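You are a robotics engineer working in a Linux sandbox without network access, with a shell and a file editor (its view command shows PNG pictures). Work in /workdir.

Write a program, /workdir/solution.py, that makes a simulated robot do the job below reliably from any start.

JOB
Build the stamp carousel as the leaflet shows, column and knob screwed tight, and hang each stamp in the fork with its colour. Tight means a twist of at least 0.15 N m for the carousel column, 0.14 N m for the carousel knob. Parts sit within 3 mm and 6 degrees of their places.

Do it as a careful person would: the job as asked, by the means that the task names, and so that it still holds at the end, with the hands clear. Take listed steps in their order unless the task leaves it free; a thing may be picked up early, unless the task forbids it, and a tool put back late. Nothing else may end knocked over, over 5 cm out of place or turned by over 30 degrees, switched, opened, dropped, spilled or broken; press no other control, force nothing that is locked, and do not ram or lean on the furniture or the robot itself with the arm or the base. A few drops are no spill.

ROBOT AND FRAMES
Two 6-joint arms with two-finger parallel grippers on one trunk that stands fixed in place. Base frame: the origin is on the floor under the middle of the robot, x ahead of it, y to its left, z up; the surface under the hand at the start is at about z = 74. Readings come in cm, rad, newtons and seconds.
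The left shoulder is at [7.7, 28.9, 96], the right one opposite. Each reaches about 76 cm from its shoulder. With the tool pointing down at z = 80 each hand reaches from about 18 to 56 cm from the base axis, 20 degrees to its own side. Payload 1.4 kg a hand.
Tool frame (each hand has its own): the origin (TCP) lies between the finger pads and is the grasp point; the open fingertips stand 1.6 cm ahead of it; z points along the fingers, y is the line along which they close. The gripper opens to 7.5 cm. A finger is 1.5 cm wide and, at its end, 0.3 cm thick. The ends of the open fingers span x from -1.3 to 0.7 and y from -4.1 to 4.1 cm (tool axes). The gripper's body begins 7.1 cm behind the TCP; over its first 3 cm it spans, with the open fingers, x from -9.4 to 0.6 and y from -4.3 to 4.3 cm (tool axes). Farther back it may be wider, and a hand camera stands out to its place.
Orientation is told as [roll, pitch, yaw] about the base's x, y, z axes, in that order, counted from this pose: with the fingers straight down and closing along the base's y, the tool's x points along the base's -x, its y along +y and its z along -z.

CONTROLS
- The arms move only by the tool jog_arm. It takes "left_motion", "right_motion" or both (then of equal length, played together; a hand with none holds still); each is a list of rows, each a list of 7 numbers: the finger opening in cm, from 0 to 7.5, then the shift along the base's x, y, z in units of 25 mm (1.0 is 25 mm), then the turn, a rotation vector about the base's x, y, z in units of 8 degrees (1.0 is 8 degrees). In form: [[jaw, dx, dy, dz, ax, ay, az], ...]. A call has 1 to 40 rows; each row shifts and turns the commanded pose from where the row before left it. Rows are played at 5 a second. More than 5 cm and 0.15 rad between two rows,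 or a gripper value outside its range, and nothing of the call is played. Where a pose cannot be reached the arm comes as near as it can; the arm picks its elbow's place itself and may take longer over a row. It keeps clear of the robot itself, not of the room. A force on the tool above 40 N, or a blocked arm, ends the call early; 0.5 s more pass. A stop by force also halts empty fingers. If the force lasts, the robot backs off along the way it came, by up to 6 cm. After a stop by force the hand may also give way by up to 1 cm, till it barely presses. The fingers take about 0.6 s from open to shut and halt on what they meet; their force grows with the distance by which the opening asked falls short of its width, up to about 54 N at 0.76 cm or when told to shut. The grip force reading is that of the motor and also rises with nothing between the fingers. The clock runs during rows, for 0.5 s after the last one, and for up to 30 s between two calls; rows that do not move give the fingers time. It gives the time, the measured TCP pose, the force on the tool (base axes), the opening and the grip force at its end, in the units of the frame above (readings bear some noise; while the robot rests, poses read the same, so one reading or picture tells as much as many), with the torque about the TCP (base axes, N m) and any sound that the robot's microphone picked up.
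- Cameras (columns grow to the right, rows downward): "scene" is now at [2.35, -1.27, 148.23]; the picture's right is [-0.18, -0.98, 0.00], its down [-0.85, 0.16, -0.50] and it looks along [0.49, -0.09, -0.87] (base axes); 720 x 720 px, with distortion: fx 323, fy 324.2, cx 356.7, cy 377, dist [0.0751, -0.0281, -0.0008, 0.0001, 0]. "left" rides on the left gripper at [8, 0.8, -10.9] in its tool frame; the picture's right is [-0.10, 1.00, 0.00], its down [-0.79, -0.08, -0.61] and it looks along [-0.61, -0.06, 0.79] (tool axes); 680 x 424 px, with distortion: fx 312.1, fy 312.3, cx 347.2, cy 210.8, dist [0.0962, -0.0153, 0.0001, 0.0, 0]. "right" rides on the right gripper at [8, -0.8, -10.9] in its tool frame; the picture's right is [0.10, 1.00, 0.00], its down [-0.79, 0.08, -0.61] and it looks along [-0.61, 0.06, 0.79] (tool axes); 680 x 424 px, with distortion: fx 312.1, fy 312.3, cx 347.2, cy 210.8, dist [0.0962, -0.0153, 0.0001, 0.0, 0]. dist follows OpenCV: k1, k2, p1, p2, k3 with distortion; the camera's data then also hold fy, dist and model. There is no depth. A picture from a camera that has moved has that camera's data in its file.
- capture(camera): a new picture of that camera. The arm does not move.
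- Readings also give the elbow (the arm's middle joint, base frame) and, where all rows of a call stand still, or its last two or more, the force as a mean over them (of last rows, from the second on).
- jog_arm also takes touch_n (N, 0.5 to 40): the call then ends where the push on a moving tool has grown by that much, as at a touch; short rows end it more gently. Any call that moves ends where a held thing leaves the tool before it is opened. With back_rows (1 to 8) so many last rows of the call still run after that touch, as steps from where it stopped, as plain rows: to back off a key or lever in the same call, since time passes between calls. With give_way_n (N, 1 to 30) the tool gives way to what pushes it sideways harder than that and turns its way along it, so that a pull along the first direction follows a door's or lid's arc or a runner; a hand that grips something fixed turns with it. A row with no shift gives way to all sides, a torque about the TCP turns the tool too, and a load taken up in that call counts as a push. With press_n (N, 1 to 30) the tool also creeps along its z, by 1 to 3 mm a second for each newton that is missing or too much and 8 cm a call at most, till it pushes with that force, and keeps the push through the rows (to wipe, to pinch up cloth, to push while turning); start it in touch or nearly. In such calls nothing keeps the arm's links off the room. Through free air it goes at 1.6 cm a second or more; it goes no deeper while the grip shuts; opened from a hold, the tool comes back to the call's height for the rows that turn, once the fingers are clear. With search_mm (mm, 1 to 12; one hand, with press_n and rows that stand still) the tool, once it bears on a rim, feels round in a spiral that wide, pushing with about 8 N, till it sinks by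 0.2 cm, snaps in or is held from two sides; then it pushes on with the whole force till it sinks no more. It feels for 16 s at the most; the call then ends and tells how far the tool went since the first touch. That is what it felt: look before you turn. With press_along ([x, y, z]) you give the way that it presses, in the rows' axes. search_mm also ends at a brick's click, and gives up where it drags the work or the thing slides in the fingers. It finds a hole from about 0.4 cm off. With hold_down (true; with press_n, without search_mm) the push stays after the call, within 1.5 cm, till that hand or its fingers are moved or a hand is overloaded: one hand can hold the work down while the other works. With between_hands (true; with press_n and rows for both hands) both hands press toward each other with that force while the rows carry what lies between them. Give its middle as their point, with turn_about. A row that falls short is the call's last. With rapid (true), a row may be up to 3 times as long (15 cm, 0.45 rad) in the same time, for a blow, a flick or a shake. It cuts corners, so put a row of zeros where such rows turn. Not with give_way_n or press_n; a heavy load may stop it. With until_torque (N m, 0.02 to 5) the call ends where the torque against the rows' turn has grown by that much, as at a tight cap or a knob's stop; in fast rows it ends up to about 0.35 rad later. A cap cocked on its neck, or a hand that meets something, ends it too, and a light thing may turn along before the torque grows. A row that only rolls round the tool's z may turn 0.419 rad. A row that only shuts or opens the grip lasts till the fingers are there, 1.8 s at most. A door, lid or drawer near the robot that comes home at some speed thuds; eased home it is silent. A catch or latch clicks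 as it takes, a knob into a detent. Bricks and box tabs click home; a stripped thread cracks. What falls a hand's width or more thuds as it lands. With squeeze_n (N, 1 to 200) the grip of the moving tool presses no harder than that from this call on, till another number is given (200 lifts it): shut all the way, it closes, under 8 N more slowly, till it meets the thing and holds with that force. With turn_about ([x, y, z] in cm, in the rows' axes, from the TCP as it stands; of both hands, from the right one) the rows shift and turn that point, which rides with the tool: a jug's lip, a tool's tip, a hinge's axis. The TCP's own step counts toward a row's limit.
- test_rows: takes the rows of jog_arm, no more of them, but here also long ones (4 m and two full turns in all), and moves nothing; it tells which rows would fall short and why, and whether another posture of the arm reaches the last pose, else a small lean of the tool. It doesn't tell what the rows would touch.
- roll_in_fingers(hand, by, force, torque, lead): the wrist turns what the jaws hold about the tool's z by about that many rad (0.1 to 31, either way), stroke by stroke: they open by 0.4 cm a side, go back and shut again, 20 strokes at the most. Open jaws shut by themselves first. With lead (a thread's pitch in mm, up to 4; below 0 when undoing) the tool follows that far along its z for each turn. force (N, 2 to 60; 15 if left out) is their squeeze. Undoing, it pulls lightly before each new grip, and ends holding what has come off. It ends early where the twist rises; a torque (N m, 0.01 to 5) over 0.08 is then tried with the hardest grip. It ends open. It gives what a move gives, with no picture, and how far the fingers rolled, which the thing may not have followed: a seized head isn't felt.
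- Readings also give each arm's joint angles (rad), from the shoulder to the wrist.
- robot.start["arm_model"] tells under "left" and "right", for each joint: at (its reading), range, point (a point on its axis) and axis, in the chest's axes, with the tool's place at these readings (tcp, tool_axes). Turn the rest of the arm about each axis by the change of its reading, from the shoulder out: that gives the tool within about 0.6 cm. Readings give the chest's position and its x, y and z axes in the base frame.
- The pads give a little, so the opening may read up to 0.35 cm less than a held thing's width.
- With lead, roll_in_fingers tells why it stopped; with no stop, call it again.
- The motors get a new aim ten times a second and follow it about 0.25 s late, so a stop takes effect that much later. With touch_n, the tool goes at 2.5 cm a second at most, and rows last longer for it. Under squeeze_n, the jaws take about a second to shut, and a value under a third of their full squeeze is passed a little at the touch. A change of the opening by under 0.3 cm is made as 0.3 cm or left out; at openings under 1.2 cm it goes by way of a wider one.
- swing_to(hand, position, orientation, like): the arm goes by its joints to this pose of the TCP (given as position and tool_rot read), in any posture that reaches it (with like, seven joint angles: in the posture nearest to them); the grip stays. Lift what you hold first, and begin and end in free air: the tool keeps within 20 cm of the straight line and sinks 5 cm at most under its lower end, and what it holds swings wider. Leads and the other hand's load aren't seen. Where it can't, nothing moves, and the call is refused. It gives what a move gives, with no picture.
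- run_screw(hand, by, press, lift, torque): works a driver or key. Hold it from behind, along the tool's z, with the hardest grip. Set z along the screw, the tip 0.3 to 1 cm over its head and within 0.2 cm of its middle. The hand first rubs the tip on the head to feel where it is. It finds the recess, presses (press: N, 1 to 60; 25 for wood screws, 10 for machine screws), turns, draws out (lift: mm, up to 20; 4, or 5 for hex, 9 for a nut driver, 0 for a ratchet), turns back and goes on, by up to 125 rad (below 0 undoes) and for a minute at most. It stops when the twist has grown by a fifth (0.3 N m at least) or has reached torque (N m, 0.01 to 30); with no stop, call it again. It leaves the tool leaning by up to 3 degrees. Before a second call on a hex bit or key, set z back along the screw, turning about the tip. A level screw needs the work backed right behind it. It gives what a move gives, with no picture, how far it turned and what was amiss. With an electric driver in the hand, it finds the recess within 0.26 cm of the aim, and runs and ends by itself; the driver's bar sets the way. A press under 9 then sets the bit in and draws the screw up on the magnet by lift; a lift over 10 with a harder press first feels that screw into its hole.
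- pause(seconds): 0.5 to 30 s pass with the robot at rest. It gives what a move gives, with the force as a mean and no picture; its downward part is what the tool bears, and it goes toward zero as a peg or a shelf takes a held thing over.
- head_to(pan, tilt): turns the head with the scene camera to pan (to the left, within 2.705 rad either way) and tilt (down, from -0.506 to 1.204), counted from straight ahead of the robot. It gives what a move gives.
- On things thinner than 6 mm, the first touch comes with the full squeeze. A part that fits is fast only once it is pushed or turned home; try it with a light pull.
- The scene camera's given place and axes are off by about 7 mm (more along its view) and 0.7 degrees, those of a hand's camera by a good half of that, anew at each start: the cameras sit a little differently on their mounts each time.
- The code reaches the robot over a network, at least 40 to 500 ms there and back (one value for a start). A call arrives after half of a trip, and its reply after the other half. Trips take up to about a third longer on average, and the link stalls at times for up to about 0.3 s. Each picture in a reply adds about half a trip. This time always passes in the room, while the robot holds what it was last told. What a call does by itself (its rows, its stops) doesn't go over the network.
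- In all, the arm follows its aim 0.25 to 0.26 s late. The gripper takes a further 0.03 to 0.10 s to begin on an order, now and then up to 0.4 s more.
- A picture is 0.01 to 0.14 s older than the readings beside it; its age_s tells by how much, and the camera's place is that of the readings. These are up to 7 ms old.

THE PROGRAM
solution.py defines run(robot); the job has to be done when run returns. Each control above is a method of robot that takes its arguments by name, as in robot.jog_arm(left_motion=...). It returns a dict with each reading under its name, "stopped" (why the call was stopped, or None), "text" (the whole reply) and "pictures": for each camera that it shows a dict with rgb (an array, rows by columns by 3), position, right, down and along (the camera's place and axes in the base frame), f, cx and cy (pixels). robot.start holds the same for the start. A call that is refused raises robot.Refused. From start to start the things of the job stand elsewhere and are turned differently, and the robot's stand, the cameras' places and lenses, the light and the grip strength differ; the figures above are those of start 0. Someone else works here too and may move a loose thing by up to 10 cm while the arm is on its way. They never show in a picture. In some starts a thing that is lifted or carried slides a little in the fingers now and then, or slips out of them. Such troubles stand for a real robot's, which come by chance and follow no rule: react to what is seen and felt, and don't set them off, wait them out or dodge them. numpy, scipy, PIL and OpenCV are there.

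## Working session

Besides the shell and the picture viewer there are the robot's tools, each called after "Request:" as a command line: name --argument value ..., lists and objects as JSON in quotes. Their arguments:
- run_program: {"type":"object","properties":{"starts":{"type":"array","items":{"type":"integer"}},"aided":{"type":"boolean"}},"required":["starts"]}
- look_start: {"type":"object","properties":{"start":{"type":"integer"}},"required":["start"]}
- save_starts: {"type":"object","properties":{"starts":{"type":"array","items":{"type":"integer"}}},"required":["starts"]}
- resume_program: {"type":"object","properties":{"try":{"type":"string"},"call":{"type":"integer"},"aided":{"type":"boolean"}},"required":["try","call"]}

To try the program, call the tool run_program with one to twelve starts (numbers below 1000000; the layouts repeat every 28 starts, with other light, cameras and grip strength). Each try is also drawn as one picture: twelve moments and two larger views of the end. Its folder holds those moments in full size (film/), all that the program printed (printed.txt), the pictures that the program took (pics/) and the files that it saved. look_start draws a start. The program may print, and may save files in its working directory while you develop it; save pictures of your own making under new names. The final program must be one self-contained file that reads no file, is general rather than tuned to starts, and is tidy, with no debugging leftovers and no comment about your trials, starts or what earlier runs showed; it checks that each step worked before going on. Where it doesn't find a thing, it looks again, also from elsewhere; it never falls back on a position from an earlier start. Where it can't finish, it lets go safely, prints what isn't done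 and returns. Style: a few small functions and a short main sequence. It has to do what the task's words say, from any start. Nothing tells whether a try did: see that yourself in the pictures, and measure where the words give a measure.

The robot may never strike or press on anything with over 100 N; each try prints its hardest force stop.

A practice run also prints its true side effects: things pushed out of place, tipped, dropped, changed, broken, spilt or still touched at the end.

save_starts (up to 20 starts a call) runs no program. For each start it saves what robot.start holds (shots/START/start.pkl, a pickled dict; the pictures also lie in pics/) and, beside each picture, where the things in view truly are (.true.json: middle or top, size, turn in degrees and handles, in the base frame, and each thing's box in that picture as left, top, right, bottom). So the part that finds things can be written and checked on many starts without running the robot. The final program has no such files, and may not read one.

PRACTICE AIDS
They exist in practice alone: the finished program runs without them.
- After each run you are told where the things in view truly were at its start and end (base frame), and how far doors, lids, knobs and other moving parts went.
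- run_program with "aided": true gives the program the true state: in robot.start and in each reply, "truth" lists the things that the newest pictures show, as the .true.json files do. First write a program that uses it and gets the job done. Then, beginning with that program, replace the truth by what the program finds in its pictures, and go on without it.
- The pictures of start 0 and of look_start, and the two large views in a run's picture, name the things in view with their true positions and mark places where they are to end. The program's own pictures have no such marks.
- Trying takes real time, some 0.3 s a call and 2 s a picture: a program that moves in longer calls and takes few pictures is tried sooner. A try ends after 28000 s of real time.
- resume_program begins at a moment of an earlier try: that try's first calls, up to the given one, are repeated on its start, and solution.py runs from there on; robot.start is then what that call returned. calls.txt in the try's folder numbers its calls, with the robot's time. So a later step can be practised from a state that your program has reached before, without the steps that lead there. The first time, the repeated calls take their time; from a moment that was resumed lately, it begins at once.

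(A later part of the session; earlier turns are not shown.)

```bash
cd /workdir; cat src/b_see.py
```

```text
# ---------------------------------------------------------------- what is known

class Belief:
    """The joint covariance of the errors of all nodes."""

    def __init__(self):
        self.nodes = []
        self.cov = np.zeros((0, 0))

    def enrol(self, node):
        self.nodes.append(node)
        self.cov = np.pad(self.cov, (0, 6))
        return slice(len(self.cov) - 6, len(self.cov))

    def sensitivity(self, node, camera):
        """How the errors move the node against the camera, as a twist in the node's frame."""
        return adjoint(inv(node.pose)) @ (node.jacobian() - camera.jacobian())

    def update(self, node, camera, fit):
        """Takes in the fit, going over it again since large errors do not add up linearly."""
        slope = self.sensitivity(node, camera)
        doubt = slope @ self.cov @ slope.T
        seen = inv(camera.pose) @ fit.pose
        gain = self.cov @ slope.T @ inv(doubt + 1e-10 * np.eye(6))
        for _ in range(2):
            change = twist((gain @ untwist(inv(node.pose) @ camera.pose @ seen)).reshape(-1, 6))
            for other, step in zip(self.nodes, change):
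                other.error = other.error @ step
        self.cov -= self.cov @ slope.T @ fit.weight @ slope @ self.cov
        self.cov = (self.cov + self.cov.T) / 2


class Node:
    """A frame that hangs on its parent with an uncertain error; the room itself is None."""
    name, pivot = None, (0, 0, 0)

    def __init__(self, belief, parent=None, given=EYE, spread=(0,) * 6, shape=None):
        self.belief, self.slot = belief, belief.enrol(self)
        self.parent, self.given, self.error, self.shape = parent, given, EYE, shape
        self.loosen(spread)

    @property
    def local(self):
        return self.given @ self.error

    @property
    def pose(self):
        return self.parent.pose @ self.local if self.parent else self.local

    def rides_on(self, node):
        return self is node or bool(self.parent and self.parent.rides_on(node))

    def jacobian(self):
        matrix = self.parent.jacobian() if self.parent else np.zeros((6, len(self.belief.cov)))
        matrix[:, self.slot] = adjoint(self.pose)
        return matrix

    def doubt(self, local, spread):
        """The covariance for a spread that is given along the parent's axes and about the pivot."""
        carry = adjoint(shift(*self.pivot)) @ np.kron(np.eye(2), local[:3, :3].T)
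        return carry @ np.diag(np.square(spread)) @ carry.T

    def loosen(self, spread, keep=1.0):
        """Adds doubt, and keeps only a share of what was learnt."""
        cov = self.belief.cov
        cov[self.slot] *= keep
        cov[:, self.slot] *= keep
        cov[self.slot, self.slot] += self.doubt(self.given, spread)
        self.error = twist(keep * untwist(self.error))

    def put(self, parent, pose, spread):
        self.parent, self.given = parent, inv(parent.pose) @ pose if parent else pose
        self.loosen(spread, keep=0)


class Thing(Node):
    """A thing of the room; it has no shape till it has been found."""

    def __init__(self, belief, name, kind):
        super().__init__(belief)
        self.name, self.kind, self.pivot = name, kind, kind.paint[0][0]
        self.credit = 0.  # how well the last clear view bore it out

    def forget(self):
        self.shape, self.parent, self.credit = None, None, 0.


# ---------------------------------------------------------------- pictures

Fit = namedtuple("Fit", "quality shown pose weight")
PLAIN = ("steel", "white")  # these look like the table, and show by their edges
GLOSSY = ("brass", "shadow")
SPOTS = grid((-1, 0, 1), (-1, 0, 1), [0])
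GOOD = 0.55  # the least quality of a fit that counts
UNSEEN = Fit(0, 0, None, None)


def colour_distance(seen, name):
    ratio = np.log((seen + .08) / (np.float32(COLOURS[name]) + .08))
    return norm(ratio - 0.7 * ratio.mean(-1, keepdims=True), axis=-1)


def direction(normals):
    return np.round(np.arctan2(normals[:, 1], normals[:, 0]) * 8 / np.pi).astype(int) % 8


class Picture:
    def __init__(self, data, camera):
        self.camera = camera
        self.rgb = data["rgb"].astype(np.float32) / 255
        self.light = cv2.GaussianBlur(self.rgb ** np.float32(2.2), (0, 0), 0.7)
        self.focal, self.centre = np.array([data["f"], data["fy"]]), np.array([data["cx"], data["cy"]])
        self.lens = np.array(data["dist"], float)
        self.size = np.array(self.rgb.shape[1::-1])

    def project(self, pose, points):
        ahead = apply(inv(self.camera.pose) @ pose, points)
        flat = ahead[..., :2] / np.maximum(ahead[..., 2:], 1e-3)
        r2 = np.minimum((flat ** 2).sum(-1, keepdims=True), 3)
        skew = self.lens[[3, 2]]
        bent = flat * (1 + self.lens[0] * r2 + self.lens[1] * r2 ** 2 + 2 * (flat.clip(-2, 2) @ skew)[..., None])
        return (bent + r2 * skew) * self.focal + self.centre

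    def inside(self, pixels):
        return ((pixels > 3) & (pixels < self.size - 4)).all(-1)

    @staticmethod
    def sample(image, pixels):
        return cv2.remap(image, pixels.astype(np.float32), None, cv2.INTER_CUBIC, borderMode=cv2.BORDER_REPLICATE)

    def in_view(self, node, pose, points):
        """Which points of a node at this pose are neither out of the picture nor behind something else."""
        shown = self.inside(self.project(pose, points))
        camera = self.camera.pose
        for other in self.camera.belief.nodes:
            if other.shape and other is not node and other.name != "board" and shown.any():
                back = inv(other.pose)
                eye = apply(back @ camera, [[0, 0, 2.5 if other is self.camera.parent else 0]])[0]
                shown &= ~other.shape.hides(eye, apply(back @ pose, points), 0 if isinstance(other, Thing) else .2)
        return shown

    def silhouette(self, shape, pose):
        eye = (inv(pose) @ self.camera.pose)[:3, 3]
        faces = np.einsum("nij,nj->ni", shape.edges[:, 2:], eye - shape.edges[:, 0]) > 0
        edges = shape.edges[faces[:, 0] != faces[:, 1]]
        own_hand = self.camera.parent and shape is self.camera.parent.shape
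        return edges if own_hand else edges[~shape.hides(eye, edges[:, 0], -0.02)]

    def outline(self, node, shape, pose):
        """The edges that show at this pose, and their share of the whole silhouette."""
        edges = self.silhouette(shape, pose)
        shown = self.in_view(node, pose, edges[:, 0])
        return edges[shown], shown.sum() / max(1, len(shown))

    def pixels(self, edges, pose):
        """Where the edges lie in the picture, and their normals there."""
        pixels = self.project(pose, edges[:, 0])
        return pixels, unit(self.project(pose, edges[:, 0] + 0.01 * edges[:, 1]) - pixels)[:, ::-1] * [1, -1]

    def linearise(self, edges, pose, step):
        """Pixels and normals of the edges, and how the pixels move with the step."""
        pixels, normals = self.pixels(edges, pose @ twist(step))
        return pixels, normals, (self.project(pose @ twist(step + 1e-4 * np.eye(6)), edges[:, 0]) - pixels) / 1e-4

    @cached_property
    def edge_maps(self):
        """Edge strength in eight directions, spread out widely, a little and not at all."""
        smooth = cv2.GaussianBlur(self.rgb, (0, 0), 0.8)
        dx, dy = cv2.Sobel(smooth, -1, 1, 0), cv2.Sobel(smooth, -1, 0, 1)
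        strength = np.array([norm(dx * np.cos(a) + dy * np.sin(a), axis=2) for a in np.float32(circle(16)[:8])])
        clear = (strength - np.roll(strength, 4, 0)).clip(0) / (strength + 0.2)
        return [np.array([cv2.blur(cv2.dilate(layer, np.ones((k, k))), (k, k)) for layer in clear]) for k in (5, 3, 1)]

    def scan(self, pixels, normals, slopes, doubt):
        """The step within the doubt that lays an outline best on the picture's edges, by a narrowing random search."""
        root = np.linalg.cholesky(doubt)
        moves = root.T @ slopes.reshape(6, -1)
        sizes, axes = np.linalg.eigh(moves @ moves.T / len(pixels))
        sizes = np.sqrt(sizes.clip(1e-9))
        if sizes.max() < 0.8:
            return np.zeros(6)
        some = RANDOM.permutation(len(pixels))[:90]
        moves = np.einsum("ij,jnk->ink", (root @ axes).T, slopes[:, some])
        tries = 1.3 * RANDOM.normal(size=(int(np.clip(4 * np.prod(1 + sizes), 150, 6000)), 6))
        for maps, reach in zip(self.edge_maps[:1] + self.edge_maps, (2.5, 1.5, .8, 0)):
            score = self.lookup(maps, direction(normals[some]), pixels[some] + np.tensordot(tries, moves, 1))
            best = tries[np.argsort(0.003 * (tries ** 2).sum(1) - score)[:12]]
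            tries = np.vstack([best, best.repeat(15, 0) + RANDOM.normal(size=(180, 6)) * np.minimum(reach / sizes, .6)])
        return root @ axes @ best[0]

    def snap(self, pixels, normals, span):
        """How far along each normal the nearest strong edge lies, and how clear it is."""
        offsets = np.arange(-span - 1, span + 1.01, 0.5)
        line = pixels[:, None] + normals[:, None] * offsets[:, None]
        light = sum(self.sample(self.light, line + side * normals[:, None, ::-1] * [1, -1]) for side in (-1, 0, 1)) / 3
        level = (light[:, 4:] + light[:, :-4]).mean(2).clip(1e-3) / 2
        rise = norm(light[:, 2:] - light[:, :-2], axis=2)
        before, here, after = rise[:, :-2], rise[:, 1:-1], rise[:, 2:]
        strength = np.where((here > before) & (here >= after), 32 * here * level ** -0.545, 0)
        peak = np.arange(len(pixels)), (strength * np.exp(-(offsets[2:-2] / span) ** 2)).argmax(1)
        fine = offsets[2:-2] + (0.25 * (before - after) / np.minimum(before - 2 * here + after, -1e-9)).clip(-.5, .5)
        return fine[peak], ((strength[peak] - 1.5) / 5).clip(0, 1)

    def fit(self, node, shape, pose, doubt):
        """Lays the shape's outline on the picture near the pose; the quality is the share that finds an edge."""
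        edges, shown = self.outline(node, shape, pose)
        if len(edges) < 20 or shown < (0.1 if node.parent else 0.25):
            return UNSEEN
        sight = (inv(pose) @ self.camera.pose)[:3, 3] - edges[:, 0].mean(0)
        extent = norm(edges[:, 0].std(0))
        about = adjoint(shift(*edges[:, 0].mean(0)))
        flaws = np.diag(np.repeat([0.005 + 0.003 * extent + 0.0005 * norm(sight), 0.002 + 0.02 / extent], 3) ** 2)
        flaws[:3, :3] += np.outer(sight, sight) * (0.001 + 0.025 / extent) ** 2
        true_doubt, doubt = doubt, doubt + about @ flaws @ about.T
        blur = np.hypot(0.8, 0.05 * self.focal[0] / norm(sight))
        step = self.scan(*self.linearise(edges, pose, np.zeros(6)), doubt)
        edges, shown = self.outline(node, shape, pose @ twist(step))
        if len(edges) < 20:
            return UNSEEN
        for span in (3, 3, 2, 2, 2):
            pixels, normals, slopes = self.linearise(edges, pose, step)
            slope = (slopes * normals).sum(2)
            miss, clear = self.snap(pixels, normals, round(span * blur))
            trust = clear / (1 + (2.5 * miss / span / blur) ** 2) ** 2 / (0.7 * blur) ** 2
            information = slope * trust @ slope.T
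            damping = inv(np.eye(6) + information @ doubt)
            pull = damping @ slope @ (trust * (miss + step @ slope))
            step = doubt @ pull
        quality = np.mean((clear > 0.2) & (abs(miss) < blur)) - 0.01 * max(0, step @ pull - 16)
        if isinstance(node, Thing) and quality > GOOD:
            quality -= self.off_colour(node, pose @ twist(step))
        return Fit(quality, shown, pose @ twist(true_doubt @ pull), damping @ information)

    @cached_property
    def white(self):
        """The table's colour, which is the commonest among those with much blue in them."""
        pixels = self.project(EYE, grid(np.arange(21, 70), np.arange(-45, 45), [TABLE]))
        colours = self.sample(self.rgb, np.vstack([pixels[self.inside(pixels)], self.centre])[None])[0]
        return np.median(colours[colours[:, 2] >= np.percentile(colours[:, 2], 70)], axis=0).clip(0.05)

    def likeness(self, colour):
        """Where the picture has this colour."""
        if colour in PLAIN:
            return self.edge_maps[1].max(0).clip(.2, .6) - .2
        own, table, wood = (np.exp(-(colour_distance(self.rgb / self.white, name) / .25) ** 2)
                            for name in (colour, "table", "wood"))
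        return own / (own + table + wood + 0.2)

    def lookup(self, maps, layers, pixels):
        at = pixels.round().astype(int).clip(0, self.size - 1)
        return maps[layers, at[..., 1], at[..., 0]].mean(-1)

    def promise(self, thing, pose, moves, alike):
        """How much speaks for the thing at the pose, moved in the picture by each of the moves."""
        edges = self.silhouette(thing.kind.shape, pose)
        pixels, normals = self.pixels(edges[::1 + len(edges) // 60], pose)
        point, radius, _ = thing.kind.paint[0]
        within = self.project(pose, point + radius * SPOTS)
        beyond = np.vstack([pixels + 4 * unit(pixels - pixels.mean(0)), 1.9 * pixels - 0.9 * pixels.mean(0)])[::3]
        return (self.lookup(self.edge_maps[0], direction(normals), pixels + moves[:, None])
                + 0.7 * self.lookup(alike[None], 0, within + moves[:, None])
                - self.lookup(alike[None], 0, beyond + moves[:, None]))

    def off_colour(self, thing, pose):
        """How much the colours speak against the thing being at this pose."""
        misses = []
        for point, radius, colour in thing.kind.paint:
            spots = point + radius * SPOTS
            spots = spots[self.in_view(thing, pose, spots)]
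            if len(spots) and colour != "steel":
                seen = self.sample(self.rgb, self.project(pose, spots)[None])[0].clip(0) / self.white
                own = colour_distance(seen, colour)
                rivals = STAMP_COLOURS if colour in STAMP_COLOURS else [colour]
                nearest = np.min([colour_distance(seen, rival) for rival in rivals], axis=0)
                misses.append(np.percentile((own - (.55 if colour in GLOSSY else .25)).clip(0) + 2 * (own - nearest), 35))
        return np.mean(misses or 0)
```

```bash
cd /workdir; cat src/c_arm.py
```

```text
# ---------------------------------------------------------------- arms

JOINT_AXES = (Z, Y, Y, Y, Z, X)
JOINT_PLACES = [EYE, shift(2), shift(z=26.4), shift(24.5, 0, 6), shift(7.4), EYE]
JOINT_RANGE = np.array([[-1.9, -1.5, -1.15, -1.535, -1.535, -2.059], [1.9, 2.05, 1.45, 1.535, 1.535, 2.059]])
FLANGE = turn(Y, np.pi / 2) @ shift(4.4, 0, 16.63)
MASSES = {1: (1.5, (0, 0, 13.2)), 2: (1.0, (12.2, 0, 3)), 3: (.45, (3.7, 0, 3)), 4: (.4, (2, 0, 0)), 5: (.7, (8, 0, -1))}
STIFFNESS = np.array([80, 80, 80, 10, 10, 10])  # N m per rad
DOWN = turn(Y, np.pi)  # the tool with its fingers straight down
SLACK = np.array([.05, .05, .05, .002, .002, .002])  # what the arm's model leaves unexplained
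WIDE = 7.5


class Setback(Exception):
    """A step has not worked."""


def chain(base, q, errors=(EYE,) * 6):
    frames = [base]
    for i, axis in enumerate(JOINT_AXES):
        frames.append(frames[-1] @ JOINT_PLACES[i] @ turn(axis, q[..., i]) @ errors[i])
    return frames[1:]


def joints_for(pose):
    """The joint angles of an ideal arm for a tool pose in its base's frame; NaN beyond its reach."""
    wrist = pose @ inv(FLANGE)
    x, y, z = (wrist[..., i, 3] for i in range(3))
    azimuth = np.arctan2(y, x)
    wrist = turn(Z, -azimuth) @ wrist
    pitch = np.arctan2(-wrist[..., Z, X], wrist[..., X, X])
    wrist = turn(Y, -pitch) @ wrist
    out, up = np.hypot(x, y) - 2 - 7.4 * np.cos(pitch), z + 7.4 * np.sin(pitch)
    upper, fore = 26.4, np.hypot(24.5, 6)
    cosine = (out ** 2 + up ** 2 - upper ** 2 - fore ** 2) / (2 * upper * fore)
    bend = np.arccos(np.where(abs(cosine) < 1, cosine, np.nan))
    shoulder = np.arctan2(out, up) - np.arctan2(fore * np.sin(bend), upper + fore * cosine)
    elbow = bend + np.arctan2(6, 24.5) - np.pi / 2
    return np.stack([azimuth, shoulder, elbow, pitch - shoulder - elbow, np.arctan2(wrist[..., Y, X], wrist[..., X, X]),
                     np.arctan2(wrist[..., Z, Y], wrist[..., Z, Z])], -1)


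def reachable(q):
    if not np.isfinite(q).all():
        raise Setback("it is out of reach")
    return q


def weight_torques(q, masses=MASSES):
    frames = chain(EYE, q)
    torques = np.zeros(q.shape)
    for link, (mass, centre) in masses.items():
        for i in range(1, link + 1):
            lever = apply(frames[link], [centre])[..., 0, :] - frames[i][..., :3, 3]
            torques[..., i] -= 0.0981 * mass * (np.cross(lever, UP) * frames[i][..., :3, JOINT_AXES[i]]).sum(-1)
    return torques


def load_torques(q, load):
    return weight_torques(q, {5: (load / 9.81, FLANGE[:3, 3])})


def droop(q):
    """What play and sag add to the wrist's angles behind the motors."""
    torques = weight_torques(q) * [0, 0, 0, 1, 1, 0]
    return np.radians(0.2 * np.tanh(torques / 0.15) + 0.19 * torques)


def friction(q, load):
    """How far each joint trails its aim while it moves."""
    torques = abs(weight_torques(q) + load_torques(q, load))
    return np.radians([.62, .8, .6, 1.1, 1, .82] + torques * [0, .1, .09, .2, .2, 0])


def camera_pose(data):
    pose = shift(*data["position"])
    pose[:3, :3] = np.transpose([data["right"], data["down"], data["along"]])
    return twist(untwist(pose))


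class Arm:
    def __init__(self, robot, belief, side):
        self.robot, self.side, self.sign = robot, side, 1 if side == "left" else -1
        self.base = Node(belief, None, shift(6, 30 * self.sign, 96), (1, 1, .8, .004, .012, .007))
        self.links = []
        for axis, spread, shape in zip(JOINT_AXES, (.001, .008, .008, .05, .05, .05), link_shapes()):
            self.links.append(Node(belief, (self.links or [self.base])[-1], EYE, np.eye(6)[3 + axis] * spread, shape))
        self.tool = Node(belief, self.links[-1], FLANGE, SLACK)
        self.q = np.zeros(6)
        self.aim = self.read(robot.start)
        mount = inv(self.aim) @ camera_pose(robot.start["pictures"][side])
        self.camera = Node(belief, self.tool, mount, (.35, .25, .42, .004, .004, .004))
        self.jaw = WIDE
        self.load = 0.  # the newtons that the tool bears up; below zero it presses down
        self.bias = np.radians([0, .6, .22, .2, 0, 0])  # how far the joints rest from their aims

    def read(self, reply):
        self.gap = reply[self.side + "_finger_gap"]
        self.torque = reply[self.side + "_wrist_torque"][Z]
        self.tool.shape = hand_shape(round(self.gap, 1))
        roll, pitch, yaw = reply[self.side + "_tool_rot"]
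        pose = shift(*reply[self.side + "_position"]) @ turn(Z, yaw) @ turn(Y, pitch) @ turn(X, roll) @ DOWN
        self.take_pose(pose)
        return pose

    def take_pose(self, pose):
        q = joints_for(inv(self.base.given) @ pose)
        if np.isfinite(q).all():
            keep = np.exp(-0.02 - 2 * norm(q - self.q))
            self.q = q
            self.tool.loosen(SLACK * np.sqrt(1 - keep ** 2), keep)
            self.base.loosen(SLACK * np.sqrt(1 - keep ** 2) / 3)
            for link, place, axis, angle in zip(self.links, JOINT_PLACES, JOINT_AXES, q + droop(q)):
                link.given = place @ turn(axis, angle)

    def frames(self, q):
        """Where the six links and, last, the tool truly are at these joint readings."""
        frames = chain(self.base.pose, q + droop(q), [link.error for link in self.links])
        return frames + [frames[-1] @ self.tool.local]

    def solve(self, pose, margin=0.03):
        """The joint readings that truly bring the tool to the pose; NaN where there are none."""
        q = joints_for(inv(self.base.pose) @ pose @ inv(self.tool.error))
        q = q - droop(q) - [untwist(link.error)[3 + axis] for link, axis in zip(self.links, JOINT_AXES)]
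        within = ((q > JOINT_RANGE[0] + margin) & (q < JOINT_RANGE[1] - margin)).all(-1, keepdims=True)
        return np.where(within, q, np.nan)

    def play(self, poses, **options):
        """Sends the aim through the poses."""
        rows = []
        for pose in poses:
            step = np.r_[(pose - self.aim)[:3, 3] / 2.5, untwist(pose @ inv(self.aim))[3:] / np.radians(8)]
            parts = 1 + int(max(norm(step[:3]) / 1.95, norm(step[3:]) / 1.06))
            rows += [[float(self.jaw), *(step / parts).tolist()]] * parts
            self.aim = pose
        for first in range(0, len(rows), 40):
            reply = self.robot.jog_arm(**{self.side + "_motion": rows[first:first + 40]}, **options)
            pose = self.read(reply)
            if reply["stopped"]:
                self.aim = pose
                raise Setback(reply["stopped"])

    def steer(self, path):
        aims = np.clip(path - self.bias - load_torques(path, self.load) / STIFFNESS, *JOINT_RANGE)
        self.play(chain(self.base.given, aims)[-1] @ FLANGE)

    def drive(self, path, pace=4.0):
        """Follows the joint path at up to pace cm a row, leading each joint by its friction."""
        path = np.vstack([self.q, reachable(path)])
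        tool = self.frames(path)[-1]
        steps = untwist(inv(tool[:-1]) @ tool[1:])
        effort = np.r_[0, np.cumsum(np.maximum(norm(steps[:, :3], axis=1) / pace, norm(steps[:, 3:], axis=1) / .135))]
        count = np.arange(int(effort[-1]) + 3) + 1
        ramp = np.r_[0, np.cumsum(np.minimum(np.minimum(1.5 * count, count[::-1] ** 1.6 / 2), 3))]
        path = np.transpose([np.interp(ramp / ramp[-1] * effort[-1], effort, joint) for joint in path.T])
        lead = np.tanh(np.diff(path, axis=0) / 1e-4) * friction(path[1:], self.load)
        self.steer(np.vstack([path[1:] + lead, path[-1] + lead[-1], path[-1]]))

    def straight(self, *poses, pace=1.5):
        path = [a @ twist(np.linspace(0, untwist(inv(a) @ b), 7)[1:]) for a, b in zip((self.tool.pose,) + poses, poses)]
        self.drive(self.solve(np.vstack(path), -0.05), pace)

    def settle(self, pose, tolerance):
        """Leans on each joint's friction, a little more each time, till the tool rests at the pose."""
        q, lead = reachable(self.solve(pose, -0.05)), np.zeros(6)
        for _ in range(5):
            if norm((self.tool.pose - pose)[:3, 3] * [1, 1, .6]) < tolerance:
                break
            miss = (q - self.q) * (abs(q - self.q) > .0025)
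            lead = np.where(miss * lead > 0, lead + 1.2 * miss, .75 * np.sign(miss) * friction(q, self.load))
            self.steer((q + lead)[None])

    def bear(self, load):
        """Stays where it is, with no other force on the tool than this load."""
        self.load = load
        self.steer(self.q[None])

    def grip(self, opening, squeeze=200):
        self.jaw = opening
        self.play([self.aim] * 2, squeeze_n=squeeze)

    def posture(self, x, y, z, yaw, pitch):
        """Joint readings for a tool pose that is given as for the left arm."""
        return self.solve(shift(x, y * self.sign, z) @ turn(Z, np.radians(yaw) * self.sign)
                          @ turn(Y, -np.radians(pitch)) @ DOWN, -0.2)


# ---------------------------------------------------------------- keeping clear

HIT = 1000.0


class Surroundings:
    """Tells how near an arm and its load come to everything else.

    With an opening it looks ahead to a grasp: the hand is then that wide open and the other arm out of the way.
    """

    def __init__(self, arm, opening=None):
        self.arm = arm
        nodes = [node for node in arm.base.belief.nodes if node.shape and (isinstance(node, Thing) or not opening)]
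        self.others = cKDTree(np.vstack([apply(node.pose, node.shape.skin) for node in nodes
                                         if not node.rides_on(arm.base)]))
        self.hand = hand_shape(round(opening, 1)).skin if opening else arm.tool.shape.skin
        self.margins = np.r_[np.full(sum(len(link.shape.skin) for link in arm.links[2:4]), 2.),
                             0.25 + 0.08 * norm(self.hand, axis=1)]
        for node in nodes:
            if isinstance(node, Thing) and node.rides_on(arm.tool) and not opening:
                load = apply(inv(arm.tool.pose) @ node.pose, node.shape.skin[::1 + len(node.shape.skin) // 400])
                self.hand, self.margins = np.vstack([self.hand, load]), np.r_[self.margins, np.full(len(load), .5)]

    def crowding(self, q, berth, lift=0.):
        """A cost for each set of joint readings: HIT or more for a collision, less for coming within the berth."""
        frames = self.arm.frames(q)
        points = np.concatenate([apply(frames[i], self.arm.links[i].shape.skin) for i in (2, 3)]
                                + [apply(frames[-1], self.hand)], axis=1) + lift * UP
        room = np.minimum(self.others.query(points, distance_upper_bound=2 + berth)[0], points[..., Z] - TABLE)
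        room -= self.margins
        return ((1 - room / berth).clip(0) ** 2).sum(1) + HIT * (room < 0).sum(1)

    def rate(self, poses):
        """A cost for each tool pose, from its crowding and the arm's posture."""
        q = self.arm.solve(poses, 0.07)
        able = np.isfinite(q[..., 0])
        cost = np.full(able.shape, np.inf)
        if able.any():
            q = q[able]
            cost[able] = (0.3 * self.crowding(q, 1.0, 0.5) + 0.4 * (q[:, 4:] ** 2).sum(1)
                          + 3 * np.exp(-np.minimum(q - JOINT_RANGE[0], JOINT_RANGE[1] - q) / 0.12).sum(1))
        return np.where(cost < 0.3 * HIT, cost, np.inf)

    def route(self, goal):
        """A joint path to the goal, by way of two points that a random search moves clear of everything."""
        def weigh(vias):
            stops = np.vstack([self.arm.q, vias, goal])
            lengths = norm(np.diff(stops, axis=0) * [40, 35, 25, 18, 15, 8], axis=1)
            path = np.vstack([np.linspace(a, b, int(length / 1.5) + 2)[1:]
                              for a, b, length in zip(stops, stops[1:], lengths)])
            crowding = self.crowding(path, 2.5)
            return lengths.sum() + crowding.sum(), crowding, vias, path

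        ends = np.array([self.arm.q, goal])
        inside = JOINT_RANGE * 0.96
        best = min((weigh(np.clip(ends + np.array([0, -rise - fold, fold, rise, 0, 0]), *inside))
                    for rise, fold in [(0, 0), (.12, 0), (.25, 0), (.4, 0), (.1, .4), (.3, .5)]), key=lambda w: w[0])
        for attempt in range(200):
            clear = best[1].max() < max(best[1][0], best[1][-1]) + HIT / 2
            if clear and (attempt > 25 or best[1].sum() < 3 * (1 + best[1][0] + best[1][-1]) < HIT):
                return best[3]
            other = weigh(np.clip(best[2] + RANDOM.normal(size=(2, 6)) * RANDOM.choice([.04, .1, .25]), *inside))
            best = min(best, other, key=lambda w: w[0])
        raise Setback("no clear way")


def travel(arm, goal):
    if norm(reachable(goal) - arm.q) > 0.03:
        arm.drive(Surroundings(arm).route(goal))
        arm.bias[1:4] += 0.15 * (arm.q - goal.clip(*JOINT_RANGE))[1:4].clip(-.015, .015)
```

```bash
cd /workdir; cat src/d_bench.py
```

```text
# ---------------------------------------------------------------- finding things

LOOKOUTS = [(27, 36, 97, -15, 0), (40, 25, 97, 3, 13), (36, 8, 96, -15, 10), (27, 22, 92, -50, -5), (38, 44, 94, 10, 0)]


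def credit(thing, fit):
    """How well the fit bears the thing out: a half-hidden outline counts less, and so does a part on its side."""
    fallen = fit.pose is not None and tilt(fit.pose) > 0.6
    return fit.quality - 0.4 * max(0, 0.85 - fit.shown) - fallen * (0.04 if "stamp" in thing.name else 0.22)


class Bench:
    """The robot, and what it knows of the things on the table."""

    def __init__(self, robot):
        self.robot, self.belief = robot, Belief()
        self.left, self.right = self.arms = [Arm(robot, self.belief, side) for side in ("left", "right")]
        self.head = Node(self.belief, spread=(.45, .45, .7, .009, .009, .009))
        self.things = {name: Thing(self.belief, name, kind) for name, kind in catalogue().items()}

    def capture(self, arm):
        """A picture from the arm's camera, or with no arm from the head's."""
        name = arm.side if arm else "scene"
        data = self.robot.capture(camera=name)["pictures"][name]
        if arm:
            arm.take_pose(camera_pose(data) @ inv(arm.camera.given))
        else:
            self.head.given = camera_pose(data)
        return Picture(data, arm.camera if arm else self.head)

    def track(self, node, picture):
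        """Looks for the node where it should be and learns from it; gives the fit."""
        slope = self.belief.sensitivity(node, picture.camera)
        fit = picture.fit(node, node.shape, node.pose, slope @ self.belief.cov @ slope.T)
        if isinstance(node, Thing) and node.parent:  # a part that is held or mounted is hardly mistaken
            fit = fit._replace(quality=1.25 * fit.quality)
        if fit.quality > GOOD:
            self.belief.update(node, picture.camera, fit)
        return fit

    def ground(self, thing, pose):
        """The height at which the thing would rest there, and the spread of its pose."""
        if not thing.kind.width:
            return TABLE, [1.5, 2, .02, .002, .001, .05]
        if thing.name == "wheel":  # it may sit on its peg
            return TABLE + 1, [.6, .6, .5, .04, .04, .08]
        board = self.things["board"]
        inward = (BOARD[:2] - abs((inv(board.pose) @ pose)[:2, 3])).min() if board.shape else -np.inf
        reach = norm(apply(pose, thing.kind.shape.skin)[:, :2] - pose[:2, 3], axis=1).max()
        if -reach - 0.5 < inward < 0.6:
            return TABLE + .4, [.5, .5, .25, .35 / reach, .35 / reach, .13]
        return TABLE + BOARD[Z] * (inward > 0), [.4, .4, *([.02, .003, .003] if tilt(pose) < 1 else [.08, .04, .04]), .13]

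    def guesses(self, thing, picture, rests):
        """The most promising poses for the thing, with their spreads, from all over the table."""
        def laid(rest, point, height):
            pivot = apply(rest, [thing.pivot])[0]
            return shift(*(eye + (point - eye) * (height + pivot[Z] - eye[Z]) / (point[Z] - eye[Z]) - pivot)) @ rest

        eye = picture.camera.pose[:3, 3]
        alike = picture.likeness(thing.kind.paint[0][2])
        step = 0.25 if thing.kind.shape.ball[1] < 8 else 0.5
        points = grid(np.arange(19, 76 if thing.kind.width else 90, step), np.arange(-57, 57, step),
                      [TABLE + .3 + apply(rests[0], [thing.pivot])[0, Z]])
        pixels = picture.project(EYE, points)
        points = points[(picture.lookup(cv2.dilate(alike, np.ones((15, 15)))[None], 0, pixels[:, None]) > 0.25)
                        & picture.inside(pixels) | (thing.name == "board")]
        points = points[picture.in_view(thing, EYE, points)]
        tiles = points[:, :2] // 7 @ [100, 1]
        ranked = []
        for tile in (points[tiles == number] for number in np.unique(tiles)):
            moves = picture.project(EYE, tile) - picture.project(EYE, [tile.mean(0)])
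            scores = np.array([picture.promise(thing, laid(rest, tile.mean(0), TABLE + .3), moves, alike) for rest in rests])
            ranked.append((scores.max(), [(rests[i], tile[scores[i].argmax()]) for i in np.argsort(-scores.max(1))]))
        ranked.sort(key=lambda entry: -entry[0])
        least = 0.45 if thing.kind.paint[0][2] in PLAIN else 0.65
        for score, choices in ranked[:5]:
            for rest, point in (3 * choices)[:16 if thing.name == "wheel" else 3] if score > max(least, 0.8 * ranked[0][0]) else ():
                height, spread = self.ground(thing, laid(rest, point, TABLE + .3))
                yield laid(rest, point, height), spread

    def taken(self, thing, pose, claim):
        """Whether the thing's twin is at that place, or another part with a better claim to it."""
        return any(norm(apply(other.pose, [other.pivot]) - apply(pose, [thing.pivot])) < 1.7
                   and (other.kind.paint == thing.kind.paint or other.credit > claim + 0.1)
                   for other in self.things.values() if other.shape and other.kind.width and other is not thing)

    def search(self, thing, picture):
        """Looks for the thing all over the picture; tells whether it fits somewhere better than where it was."""
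        best, found = max(thing.credit + 0.04, GOOD), None
        for standing in (True, False):
            rests = [rest for rest in thing.kind.rests if (tilt(rest) < 1) == standing]
            for pose, spread in self.guesses(thing, picture, rests) if rests and best < 0.76 else ():
                fit = picture.fit(thing, thing.kind.shape, pose, thing.doubt(pose, spread))
                if credit(thing, fit) > best and not self.taken(thing, fit.pose, credit(thing, fit)):
                    best, found = credit(thing, fit), (fit.pose, spread)
        if found:
            thing.shape, thing.credit = thing.kind.shape, best
            thing.put(None, *found)
            self.track(thing, picture)
        return bool(found)

    def find_spin(self, wheel):
        """Sees how far the mounted wheel has turned."""
        picture, spread = self.capture(None), (.1, .1, .1, .02, .02, .1)
        fit = max((picture.fit(wheel, wheel.shape, pose, wheel.doubt(pose, spread))
                   for pose in wheel.pose @ wheel.kind.rests), key=lambda fit: fit.quality)
        if fit.quality > GOOD:
            wheel.put(wheel.parent, fit.pose, spread)
            self.track(wheel, picture)

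    def look(self, arm, wanted=()):
        """Takes a picture and learns from all it shows; gives the things that it confirms."""
        picture = self.capture(arm)
        eye = picture.camera.pose[:3, 3]
        seen, missed = set(), set()
        for thing in sorted((thing for thing in self.things.values() if thing.shape),
                            key=lambda thing: (not thing.kind.width, norm(thing.pose[:3, 3] - eye) / thing.shape.skin[:, X].max())):
            fit = self.track(thing, picture)
            if fit.quality > GOOD:
                seen.add(thing)
            if fit.shown > 0.6:
                thing.credit = credit(thing, fit)
                if fit.quality < 0.45 and thing.kind.width:
                    missed.add(thing)
        for thing in self.things.values():
            if (thing in missed or thing in wanted and thing.credit < 0.75) and not thing.parent:
                if self.search(thing, picture):
                    seen.add(thing)
        return seen

    def other(self, arm):
        return self.right if arm is self.left else self.left

    def free_spot(self, thing, wish, room):
        """A place on the table near the wished one with so much room around it."""
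        clutter = np.vstack([apply(other.pose, other.shape.skin)[:, :2] for other in self.things.values()
                             if other.shape and other is not thing])
        spots = grid(np.arange(27, 42), np.arange(-40, 41))
        cost = norm(spots - wish, axis=1) + 2 * (room - cKDTree(clutter).query(spots)[0]).clip(0) ** 2
        return shift(*spots[cost.argmin()], TABLE)

    def hunt(self, thing):
        """Looks for the thing from one place after the other."""
        for lookout in LOOKOUTS:
            for arm in self.arms:
                self.park(self.other(arm))
                travel(arm, arm.posture(*lookout))
                for eye in (None, arm):
                    if thing in self.look(eye, [thing]):
                        return
        raise Setback("it is nowhere to be seen")

    def park(self, arm):
        travel(arm, arm.posture(*LOOKOUTS[0]))

    def survey(self):
        """Finds everything with the head's camera and calibrates both arms on it."""
        self.robot.head_to(pan=0, tilt=1.05)
        for arm in self.arms:
            self.park(arm)
        self.look(None, self.things.values())
        for arm in self.arms:
            travel(arm, arm.posture(*LOOKOUTS[1]))
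            self.track(arm.tool, self.capture(arm))
            self.look(arm, [thing for thing in self.things.values() if thing.kind.width or not thing.shape])
```

```bash
cd /workdir; cat src/e_job.py
```

```text
# ---------------------------------------------------------------- picking up and setting down

LEANS = np.radians(np.arange(-135, 136, 5))
SPINS = turn(Z, circle(36))
SLIDE = np.array([.1, .005, .1, .003, .03, .01])  # how far a thing may slide in the fingers unnoticed
BACK = shift(z=-4.5)  # from a grasp to where the hand waits before it

# ways: the poses that the thing is to pass through, a row for each choice; every: which of the spins it may have;
# lean: how far the fingers may lean from its axis.
Goal = namedtuple("Goal", "ways every lean", defaults=(1, np.pi))
Plan = namedtuple("Plan", "cost arm grasp goal")


def opening_for(thing):
    return thing.kind.width + 2.4


def grasps(thing):
    """Tool poses in the thing's frame, by lean and spin."""
    height = thing.kind.floor + 0.6 * (abs(np.cos(LEANS)) + abs(np.sin(LEANS)))
    return SPINS @ (shift(z=height) @ turn(Y, -LEANS) @ DOWN @ shift(.1, 0, -1))[:, None]


def plan_for(arm, thing, goal):
    """The best grasp with which this arm can both take the thing and bring it to the goal."""
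    around, choices = Surroundings(arm, opening_for(thing)), grasps(thing)[abs(LEANS) <= goal.lean]
    there = thing.pose @ choices
    cost = around.rate(np.array([there, there @ BACK, shift(z=3) @ there])).sum(0)
    able = np.isfinite(cost).any(1)
    if not able.any():
        return Plan(np.inf, arm, None, goal)
    choices = choices[able]
    ends = around.rate(goal.ways[:, :, None, None] @ choices).mean(1).min(0).reshape(len(choices), -1, goal.every)
    cost = cost[able] + 3 * np.tile(ends.min(1), ends.shape[1]) + 8 * (1 + choices[..., Z, Z])
    return Plan(cost.min(), arm, choices.reshape(-1, 4, 4)[cost.argmin()], goal)


def stop_for(bench, arm, thing, rests):
    """A goal on the table, handy for the arm."""
    spot = bench.free_spot(thing, (30, 24 * arm.sign), 5 + thing.kind.shape.ball[1])
    return Goal((spot @ np.array(rests))[:, None], 9 if len(rests) > 1 else 1)


def plan_pick(bench, thing, goal):
    """A plan for the goal, or else for a stop on the table from which the thing can be gripped better."""
    fallen = [rest for rest in thing.kind.rests if 1 < tilt(rest) < 2][::2]
    plans = [plan_for(arm, thing, goal) for arm in bench.arms]
    for toll, rests in ((30, [EYE]), (80, fallen)):
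        if rests and not thing.parent and all(plan.cost > toll for plan in plans):
            stops = (plan_for(arm, thing, stop_for(bench, arm, thing, rests)) for arm in bench.arms)
            plans += [plan._replace(cost=plan.cost + toll) for plan in stops]
    best = min(plans, key=lambda plan: plan.cost)
    if best.cost == np.inf:
        raise Setback("no hand can get at it")
    return best


def grab(bench, thing, goal):
    """Grips the thing; gives the plan that its grasp was chosen for."""
    for _ in range(5):
        plan, before = plan_pick(bench, thing, goal), thing.pose
        arm = plan.arm
        bench.park(bench.other(arm))
        arm.jaw = opening_for(thing)
        travel(arm, arm.solve(before @ plan.grasp @ BACK))
        if thing not in bench.look(arm, [thing]):
            thing.forget()
            raise Setback("it isn't where it was")
        if norm(untwist(inv(before) @ thing.pose) * [1, 1, 1, 5, 5, 5]) < 1.5:
            break
    else:
        raise Setback("it can't be made out from close by")
    arm.straight(thing.pose @ plan.grasp @ shift(z=-2.2), thing.pose @ plan.grasp)
    bench.look(arm)
    arm.settle(thing.pose @ plan.grasp, .18)
    take(arm, thing)
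    return plan


def check_hold(bench, arm, thing):
    """Sees how the thing sits in the fingers, in which it may have slid; gives all that was seen."""
    for spread in (SLIDE, 8 * SLIDE):
        thing.loosen(spread)
        seen = bench.look(arm)
        if thing in seen:
            return seen
    raise Setback("it doesn't sit in the fingers as it should")


def take(arm, thing, squeeze=200):
    """Shuts the fingers, which draw the thing's axis into the plane between them."""
    arm.grip(0, squeeze)
    if not -.45 < arm.gap - thing.kind.width < .25:
        raise Setback("the fingers missed it")
    held = inv(arm.tool.pose) @ thing.pose
    held = shift(z=1) @ twist(np.r_[0, 0, 0, np.cross(held[:3, Z], unit(held[:3, Z] * [1, 0, 1]))]) @ shift(z=-1) @ held
    thing.put(arm.tool, arm.tool.pose @ shift(y=-held[Y, 3]) @ held, (.1, .03, .08, .01, .02, .03))


def best_way(arm, thing, goal):
    """The goal's way and spin that suit the grasp best."""
    ways = (goal.ways[:, None] @ SPINS[::goal.every, None]).reshape(-1, *goal.ways.shape[1:])
    cost = Surroundings(arm, opening_for(thing)).rate(ways @ inv(thing.local)).sum(1)
    if cost.min() == np.inf:
        raise Setback("it sits badly in the fingers")
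    return ways[cost.argmin()]


def let_go(arm, thing, support, pose, spread):
    arm.bear(0)
    arm.grip(opening_for(thing))
    thing.put(support, pose, spread)
    arm.straight(arm.tool.pose @ BACK)


def set_down(bench, arm, thing, goal):
    place = best_way(arm, thing, goal)[-1]
    travel(arm, arm.solve(shift(z=2.5) @ place @ inv(thing.local)))
    thing.loosen(4 * SLIDE)
    bench.look(arm)
    arm.straight(*shift(z=[1, -.4]) @ place @ inv(thing.local), pace=.5)
    let_go(arm, thing, None, place, (.4, .4, .02, .003, .003, .1))
    bench.look(arm, [thing])


def fetch(bench, thing, goal):
    """Gives the arm that has lifted the thing with a grasp that suits the goal."""
    for _ in range(4):
        plan = grab(bench, thing, goal)
        plan.arm.load = thing.kind.weight
        plan.arm.straight(shift(z=3) @ plan.arm.tool.pose)
        check_hold(bench, plan.arm, thing)
        if plan.goal is goal:
            return plan.arm
        set_down(bench, plan.arm, thing, plan.goal)
    raise Setback("no grasp suits its place")


def set_foot(bench, foot):
    goal = Goal(bench.free_spot(foot, (30, -3), 12)[None, None])
    set_down(bench, fetch(bench, foot, goal), foot, goal)


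# ---------------------------------------------------------------- putting together

NUDGE = (.1, .1, 0, 0, 0, 0)  # how far the foot may have slid on the table
PLAY = (.03, .03, .15, .01, .01, .1)  # how loosely a part sits on its base
# For each part: what it goes on, at which height on that it meets it, and at which it ends.
SEATS = {"column": ("foot", STUD, BOSS),
         "first collar": ("column", COLUMN, SHOULDER),
         "wheel": ("column", COLUMN, SHOULDER + COLLAR),
         "second collar": ("column", COLUMN, SHOULDER + COLLAR + HUB),
         "knob": ("column", COLUMN, SPINDLE)}
THREADS = {"column": .5, "knob": .7}  # how far over its seat a screwed part takes the thread
TIGHT = 0.28  # N m as read: the twist that is asked for, the wrist's friction and some to spare
SWING = (.02, .02, 0, .02, .02, .08)  # how far the wheel may have rocked and turned unnoticed


def over(part, base, height, x=0., y=0.):
    """The tool pose that holds the part on the base's axis at that height."""
    return base.pose @ shift(x, y, height) @ upright(inv(base.pose) @ part.pose) @ inv(part.local)


def place_on(part, base):
    return (inv(base.pose) @ part.pose)[:3, 3]


def watch(bench, arm):
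    """Brings the idle hand's camera to where it sees the carousel from the side."""
    poses = (shift(*bench.things["foot"].pose[:2, 3], TABLE + 17) @ turn(Z, -arm.sign * np.radians([90, 100, 80, 110, 70]))
             @ shift(-19) @ turn(Y, -np.radians(42)) @ DOWN)
    arm.grip(WIDE)
    travel(arm, arm.solve(poses[Surroundings(arm).rate(poses).argmin()]))


def line_up(bench, arm, part, base, height):
    """Holds the part right over its base, as both hands' cameras see it."""
    for attempt in range(4):
        if base not in check_hold(bench, arm, part) | bench.look(bench.other(arm)):
            raise Setback(f"the {base.name} isn't where it was")
        if attempt and norm(place_on(part, base)[:2]) < .12:
            break
        arm.settle(over(part, base, height), .1)


def sink(arm, part, base, height):
    """Lowers the part along the axis; where it catches, feels round for the way with a light push."""
    ring = np.arange(0, 8 * np.pi, .4)
    for radius in (0, .45, .7, .9):
        if radius:
            x, y = radius * np.sin(ring / 8) * [np.cos(ring), np.sin(ring)]
            arm.drive(arm.solve(over(part, base, place_on(part, base)[Z] - .35, x, y), -.05), .3)
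        arm.straight(over(part, base, height - .4), pace=.3)
        if place_on(part, base)[Z] < height + .3:
            return
    raise Setback("it doesn't go on")


def swivel(arm, axis, start, way, angle=4.4):
    """Turns the tool from the start about the axis, clockwise or back, by the angle or as far as the wrist goes."""
    path = arm.solve(axis @ turn(Z, -way * np.arange(0, angle, .05)) @ inv(axis) @ start, -.1)
    arm.drive(path[:max(1, np.cumprod(way * path[:, 5] < 1.9).sum())])


def bring(bench, part):
    """Gives the arm that holds the part, lined up over its base or still on it from an earlier attempt."""
    name, mouth, seat = SEATS[part.name]
    base, mounted, screwed = bench.things[name], part.parent, part.name in THREADS
    goal = Goal((base.pose @ shift(z=[mouth + 2, seat]))[None], 1, 0 if screwed else np.pi)
    if mounted:
        arm = grab(bench, part, goal).arm
    else:
        arm = fetch(bench, part, goal)
        travel(arm, arm.solve(best_way(arm, part, goal)[0] @ inv(part.local)))
    watch(bench, bench.other(arm))
    if not mounted:
        if screwed:
            swivel(arm, base.pose, arm.tool.pose, -1)
        bench.things["foot"].loosen(NUDGE)
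        line_up(bench, arm, part, base, mouth + .6)
    return arm, base, mouth, seat


def check_seat(bench, arm, part, base, seat):
    seen = bench.look(bench.other(arm)) | bench.look(arm)
    if part not in seen or norm(place_on(part, base) - seat * UP) > .25:
        raise Setback("it isn't in its place")


def slip_on(bench, part):
    arm, base, mouth, seat = bring(bench, part)
    for height in (mouth - .7, SPINDLE - .7, seat):
        if height == seat or place_on(part, base)[Z] > height:
            sink(arm, part, base, height)
    let_go(arm, part, base, over(part, base, seat) @ part.local, PLAY)
    check_seat(bench, arm, part, base, seat)


def screw_on(bench, part):
    """Turns the part down stroke by stroke, with a squeeze that slips before the thread can take harm."""
    arm, base, mouth, seat = bring(bench, part)
    sink(arm, part, base, seat + THREADS[part.name])
    depth = inv(part.local)[Z, 3]
    squeeze = 19
    arm.grip(0, squeeze)
    for _ in range(45):
        arm.load = -2
        swivel(arm, base.pose, over(part, base, place_on(part, base)[Z]), 1, 1.4)
        if arm.torque > TIGHT:
            break
        squeeze += 4 * (arm.torque > TIGHT / 2)
        if arm.q[5] > 1.6 or arm.torque > TIGHT / 2:
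            start = over(part, base, place_on(part, base)[Z])
            arm.bear(0)
            arm.grip(opening_for(part))
            part.put(base, start @ part.local, PLAY)
            swivel(arm, base.pose, start, -1)
            bench.things["foot"].loosen(NUDGE)
            bench.look(arm)
            bench.look(bench.other(arm))
            hand = inv(part.pose) @ arm.tool.pose
            arm.settle(part.pose @ shift(*depth * UP - hand[:3, 3]) @ hand, .25)
            take(arm, part, squeeze)
    else:
        raise Setback("it doesn't get tight")
    let_go(arm, part, base, over(part, base, seat) @ part.local, PLAY)
    bench.things["foot"].loosen(NUDGE)
    check_seat(bench, arm, part, base, seat)


def fork_for(bench, stamp, radius=FORK, rise=0.):
    angle = STAMP_COLOURS.index(stamp.name.split()[0]) * np.pi / 4
    return bench.things["wheel"].pose @ turn(Z, angle) @ shift(radius, 0, PLATE - CHIN + rise)


def hang(bench, stamp):
    """Slides the stamp's neck into its fork and lowers its head on to the prongs."""
    def goal():
        return Goal(fork_for(bench, stamp, np.array([MOUTH + 2.3, FORK]), .8)[None], 9)

    def held_at(radius, rise):
        return fork_for(bench, stamp, radius, rise) @ spin @ inv(stamp.local)

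    def look():
        wheel.loosen(SWING)
        if wheel not in check_hold(bench, arm, stamp) and wheel not in bench.look(None):
            raise Setback("the wheel isn't as it was")

    wheel, mounted = bench.things["wheel"], stamp.parent
    arm = grab(bench, stamp, goal()).arm if mounted else fetch(bench, stamp, goal())
    if mounted:
        spin = upright(inv(fork_for(bench, stamp)) @ stamp.pose)
    else:
        spin = inv(goal().ways[0, 0]) @ best_way(arm, stamp, goal())[0]
        travel(arm, arm.solve(held_at(MOUTH + 2.3, .8)))
        look()
        arm.straight(held_at(MOUTH + .8, .8))
        arm.settle(held_at(MOUTH + .8, .8), .25)
    arm.straight(held_at(FORK, .6), pace=.5)
    look()
    arm.settle(held_at(FORK, .4), .15)
    arm.straight(held_at(FORK, -.1), pace=.3)
    let_go(arm, stamp, wheel, held_at(FORK, 0) @ stamp.local, (.2, .2, .1, .03, .03, .1))
    wheel.loosen(SWING)
    if stamp not in bench.look(arm) or norm((stamp.pose - fork_for(bench, stamp))[:3] @ [0, 0, CHIN, 1]) > .25:
        raise Setback("it isn't in its place")


# ---------------------------------------------------------------- the job

def support_of(bench, thing):
    """What would keep the held thing if it were let go here."""
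    if thing.name in SEATS:
        name, mouth, _ = SEATS[thing.name]
        x, y, z = place_on(thing, bench.things[name])
        return bench.things[name] if np.hypot(x, y) < .5 and z < mouth - .3 else None
    if "stamp" in thing.name and norm((thing.pose - fork_for(bench, thing))[:3, 3]) < 1.3:
        return bench.things["wheel"]


def free_hands(bench, thing):
    """Lets go of the thing where it is safe to."""
    for arm in bench.arms:
        if thing.parent is arm.tool and arm.gap > .3:
            support = support_of(bench, thing)
            if support:
                let_go(arm, thing, support, thing.pose, (.2, .2, .8, .04, .04, .1))
            else:
                arm.straight(shift(z=1.5) @ arm.tool.pose)
                set_down(bench, arm, thing, stop_for(bench, arm, thing, [EYE]))
        elif arm.jaw == 0:
            if thing.parent is arm.tool:
                thing.forget()
            let_go(arm, thing, thing.parent, thing.pose, (.5, .5, .1, .01, .01, .1))


def take_stock(bench):
    for arm in bench.arms:
        bench.park(arm)
    wheel = bench.things["wheel"]
    if wheel not in bench.look(None, [thing for thing in bench.things.values() if not thing.shape]) and wheel.parent:
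        bench.find_spin(wheel)


def persist(bench, step, thing):
    """Tells whether the step worked within a few attempts."""
    for _ in range(4):
        try:
            free_hands(bench, thing)
            take_stock(bench)
            if not thing.shape:
                bench.hunt(thing)
            step(bench, thing)
            return True
        except Setback as setback:
            print(f"Setback with the {thing.name}: {setback}")
    free_hands(bench, thing)
    return False


def run(robot):
    bench = Bench(robot)
    bench.survey()
    steps = [(set_foot, "foot"), (screw_on, "column"), (slip_on, "first collar"), (slip_on, "wheel"),
             (slip_on, "second collar"), (screw_on, "knob")] + [(hang, colour + " stamp") for colour in STAMP_COLOURS]
    for step, name in steps:
        if not persist(bench, step, bench.things[name]):
            print("NOT DONE", name)
            if step is not hang:
                break
    take_stock(bench)
```

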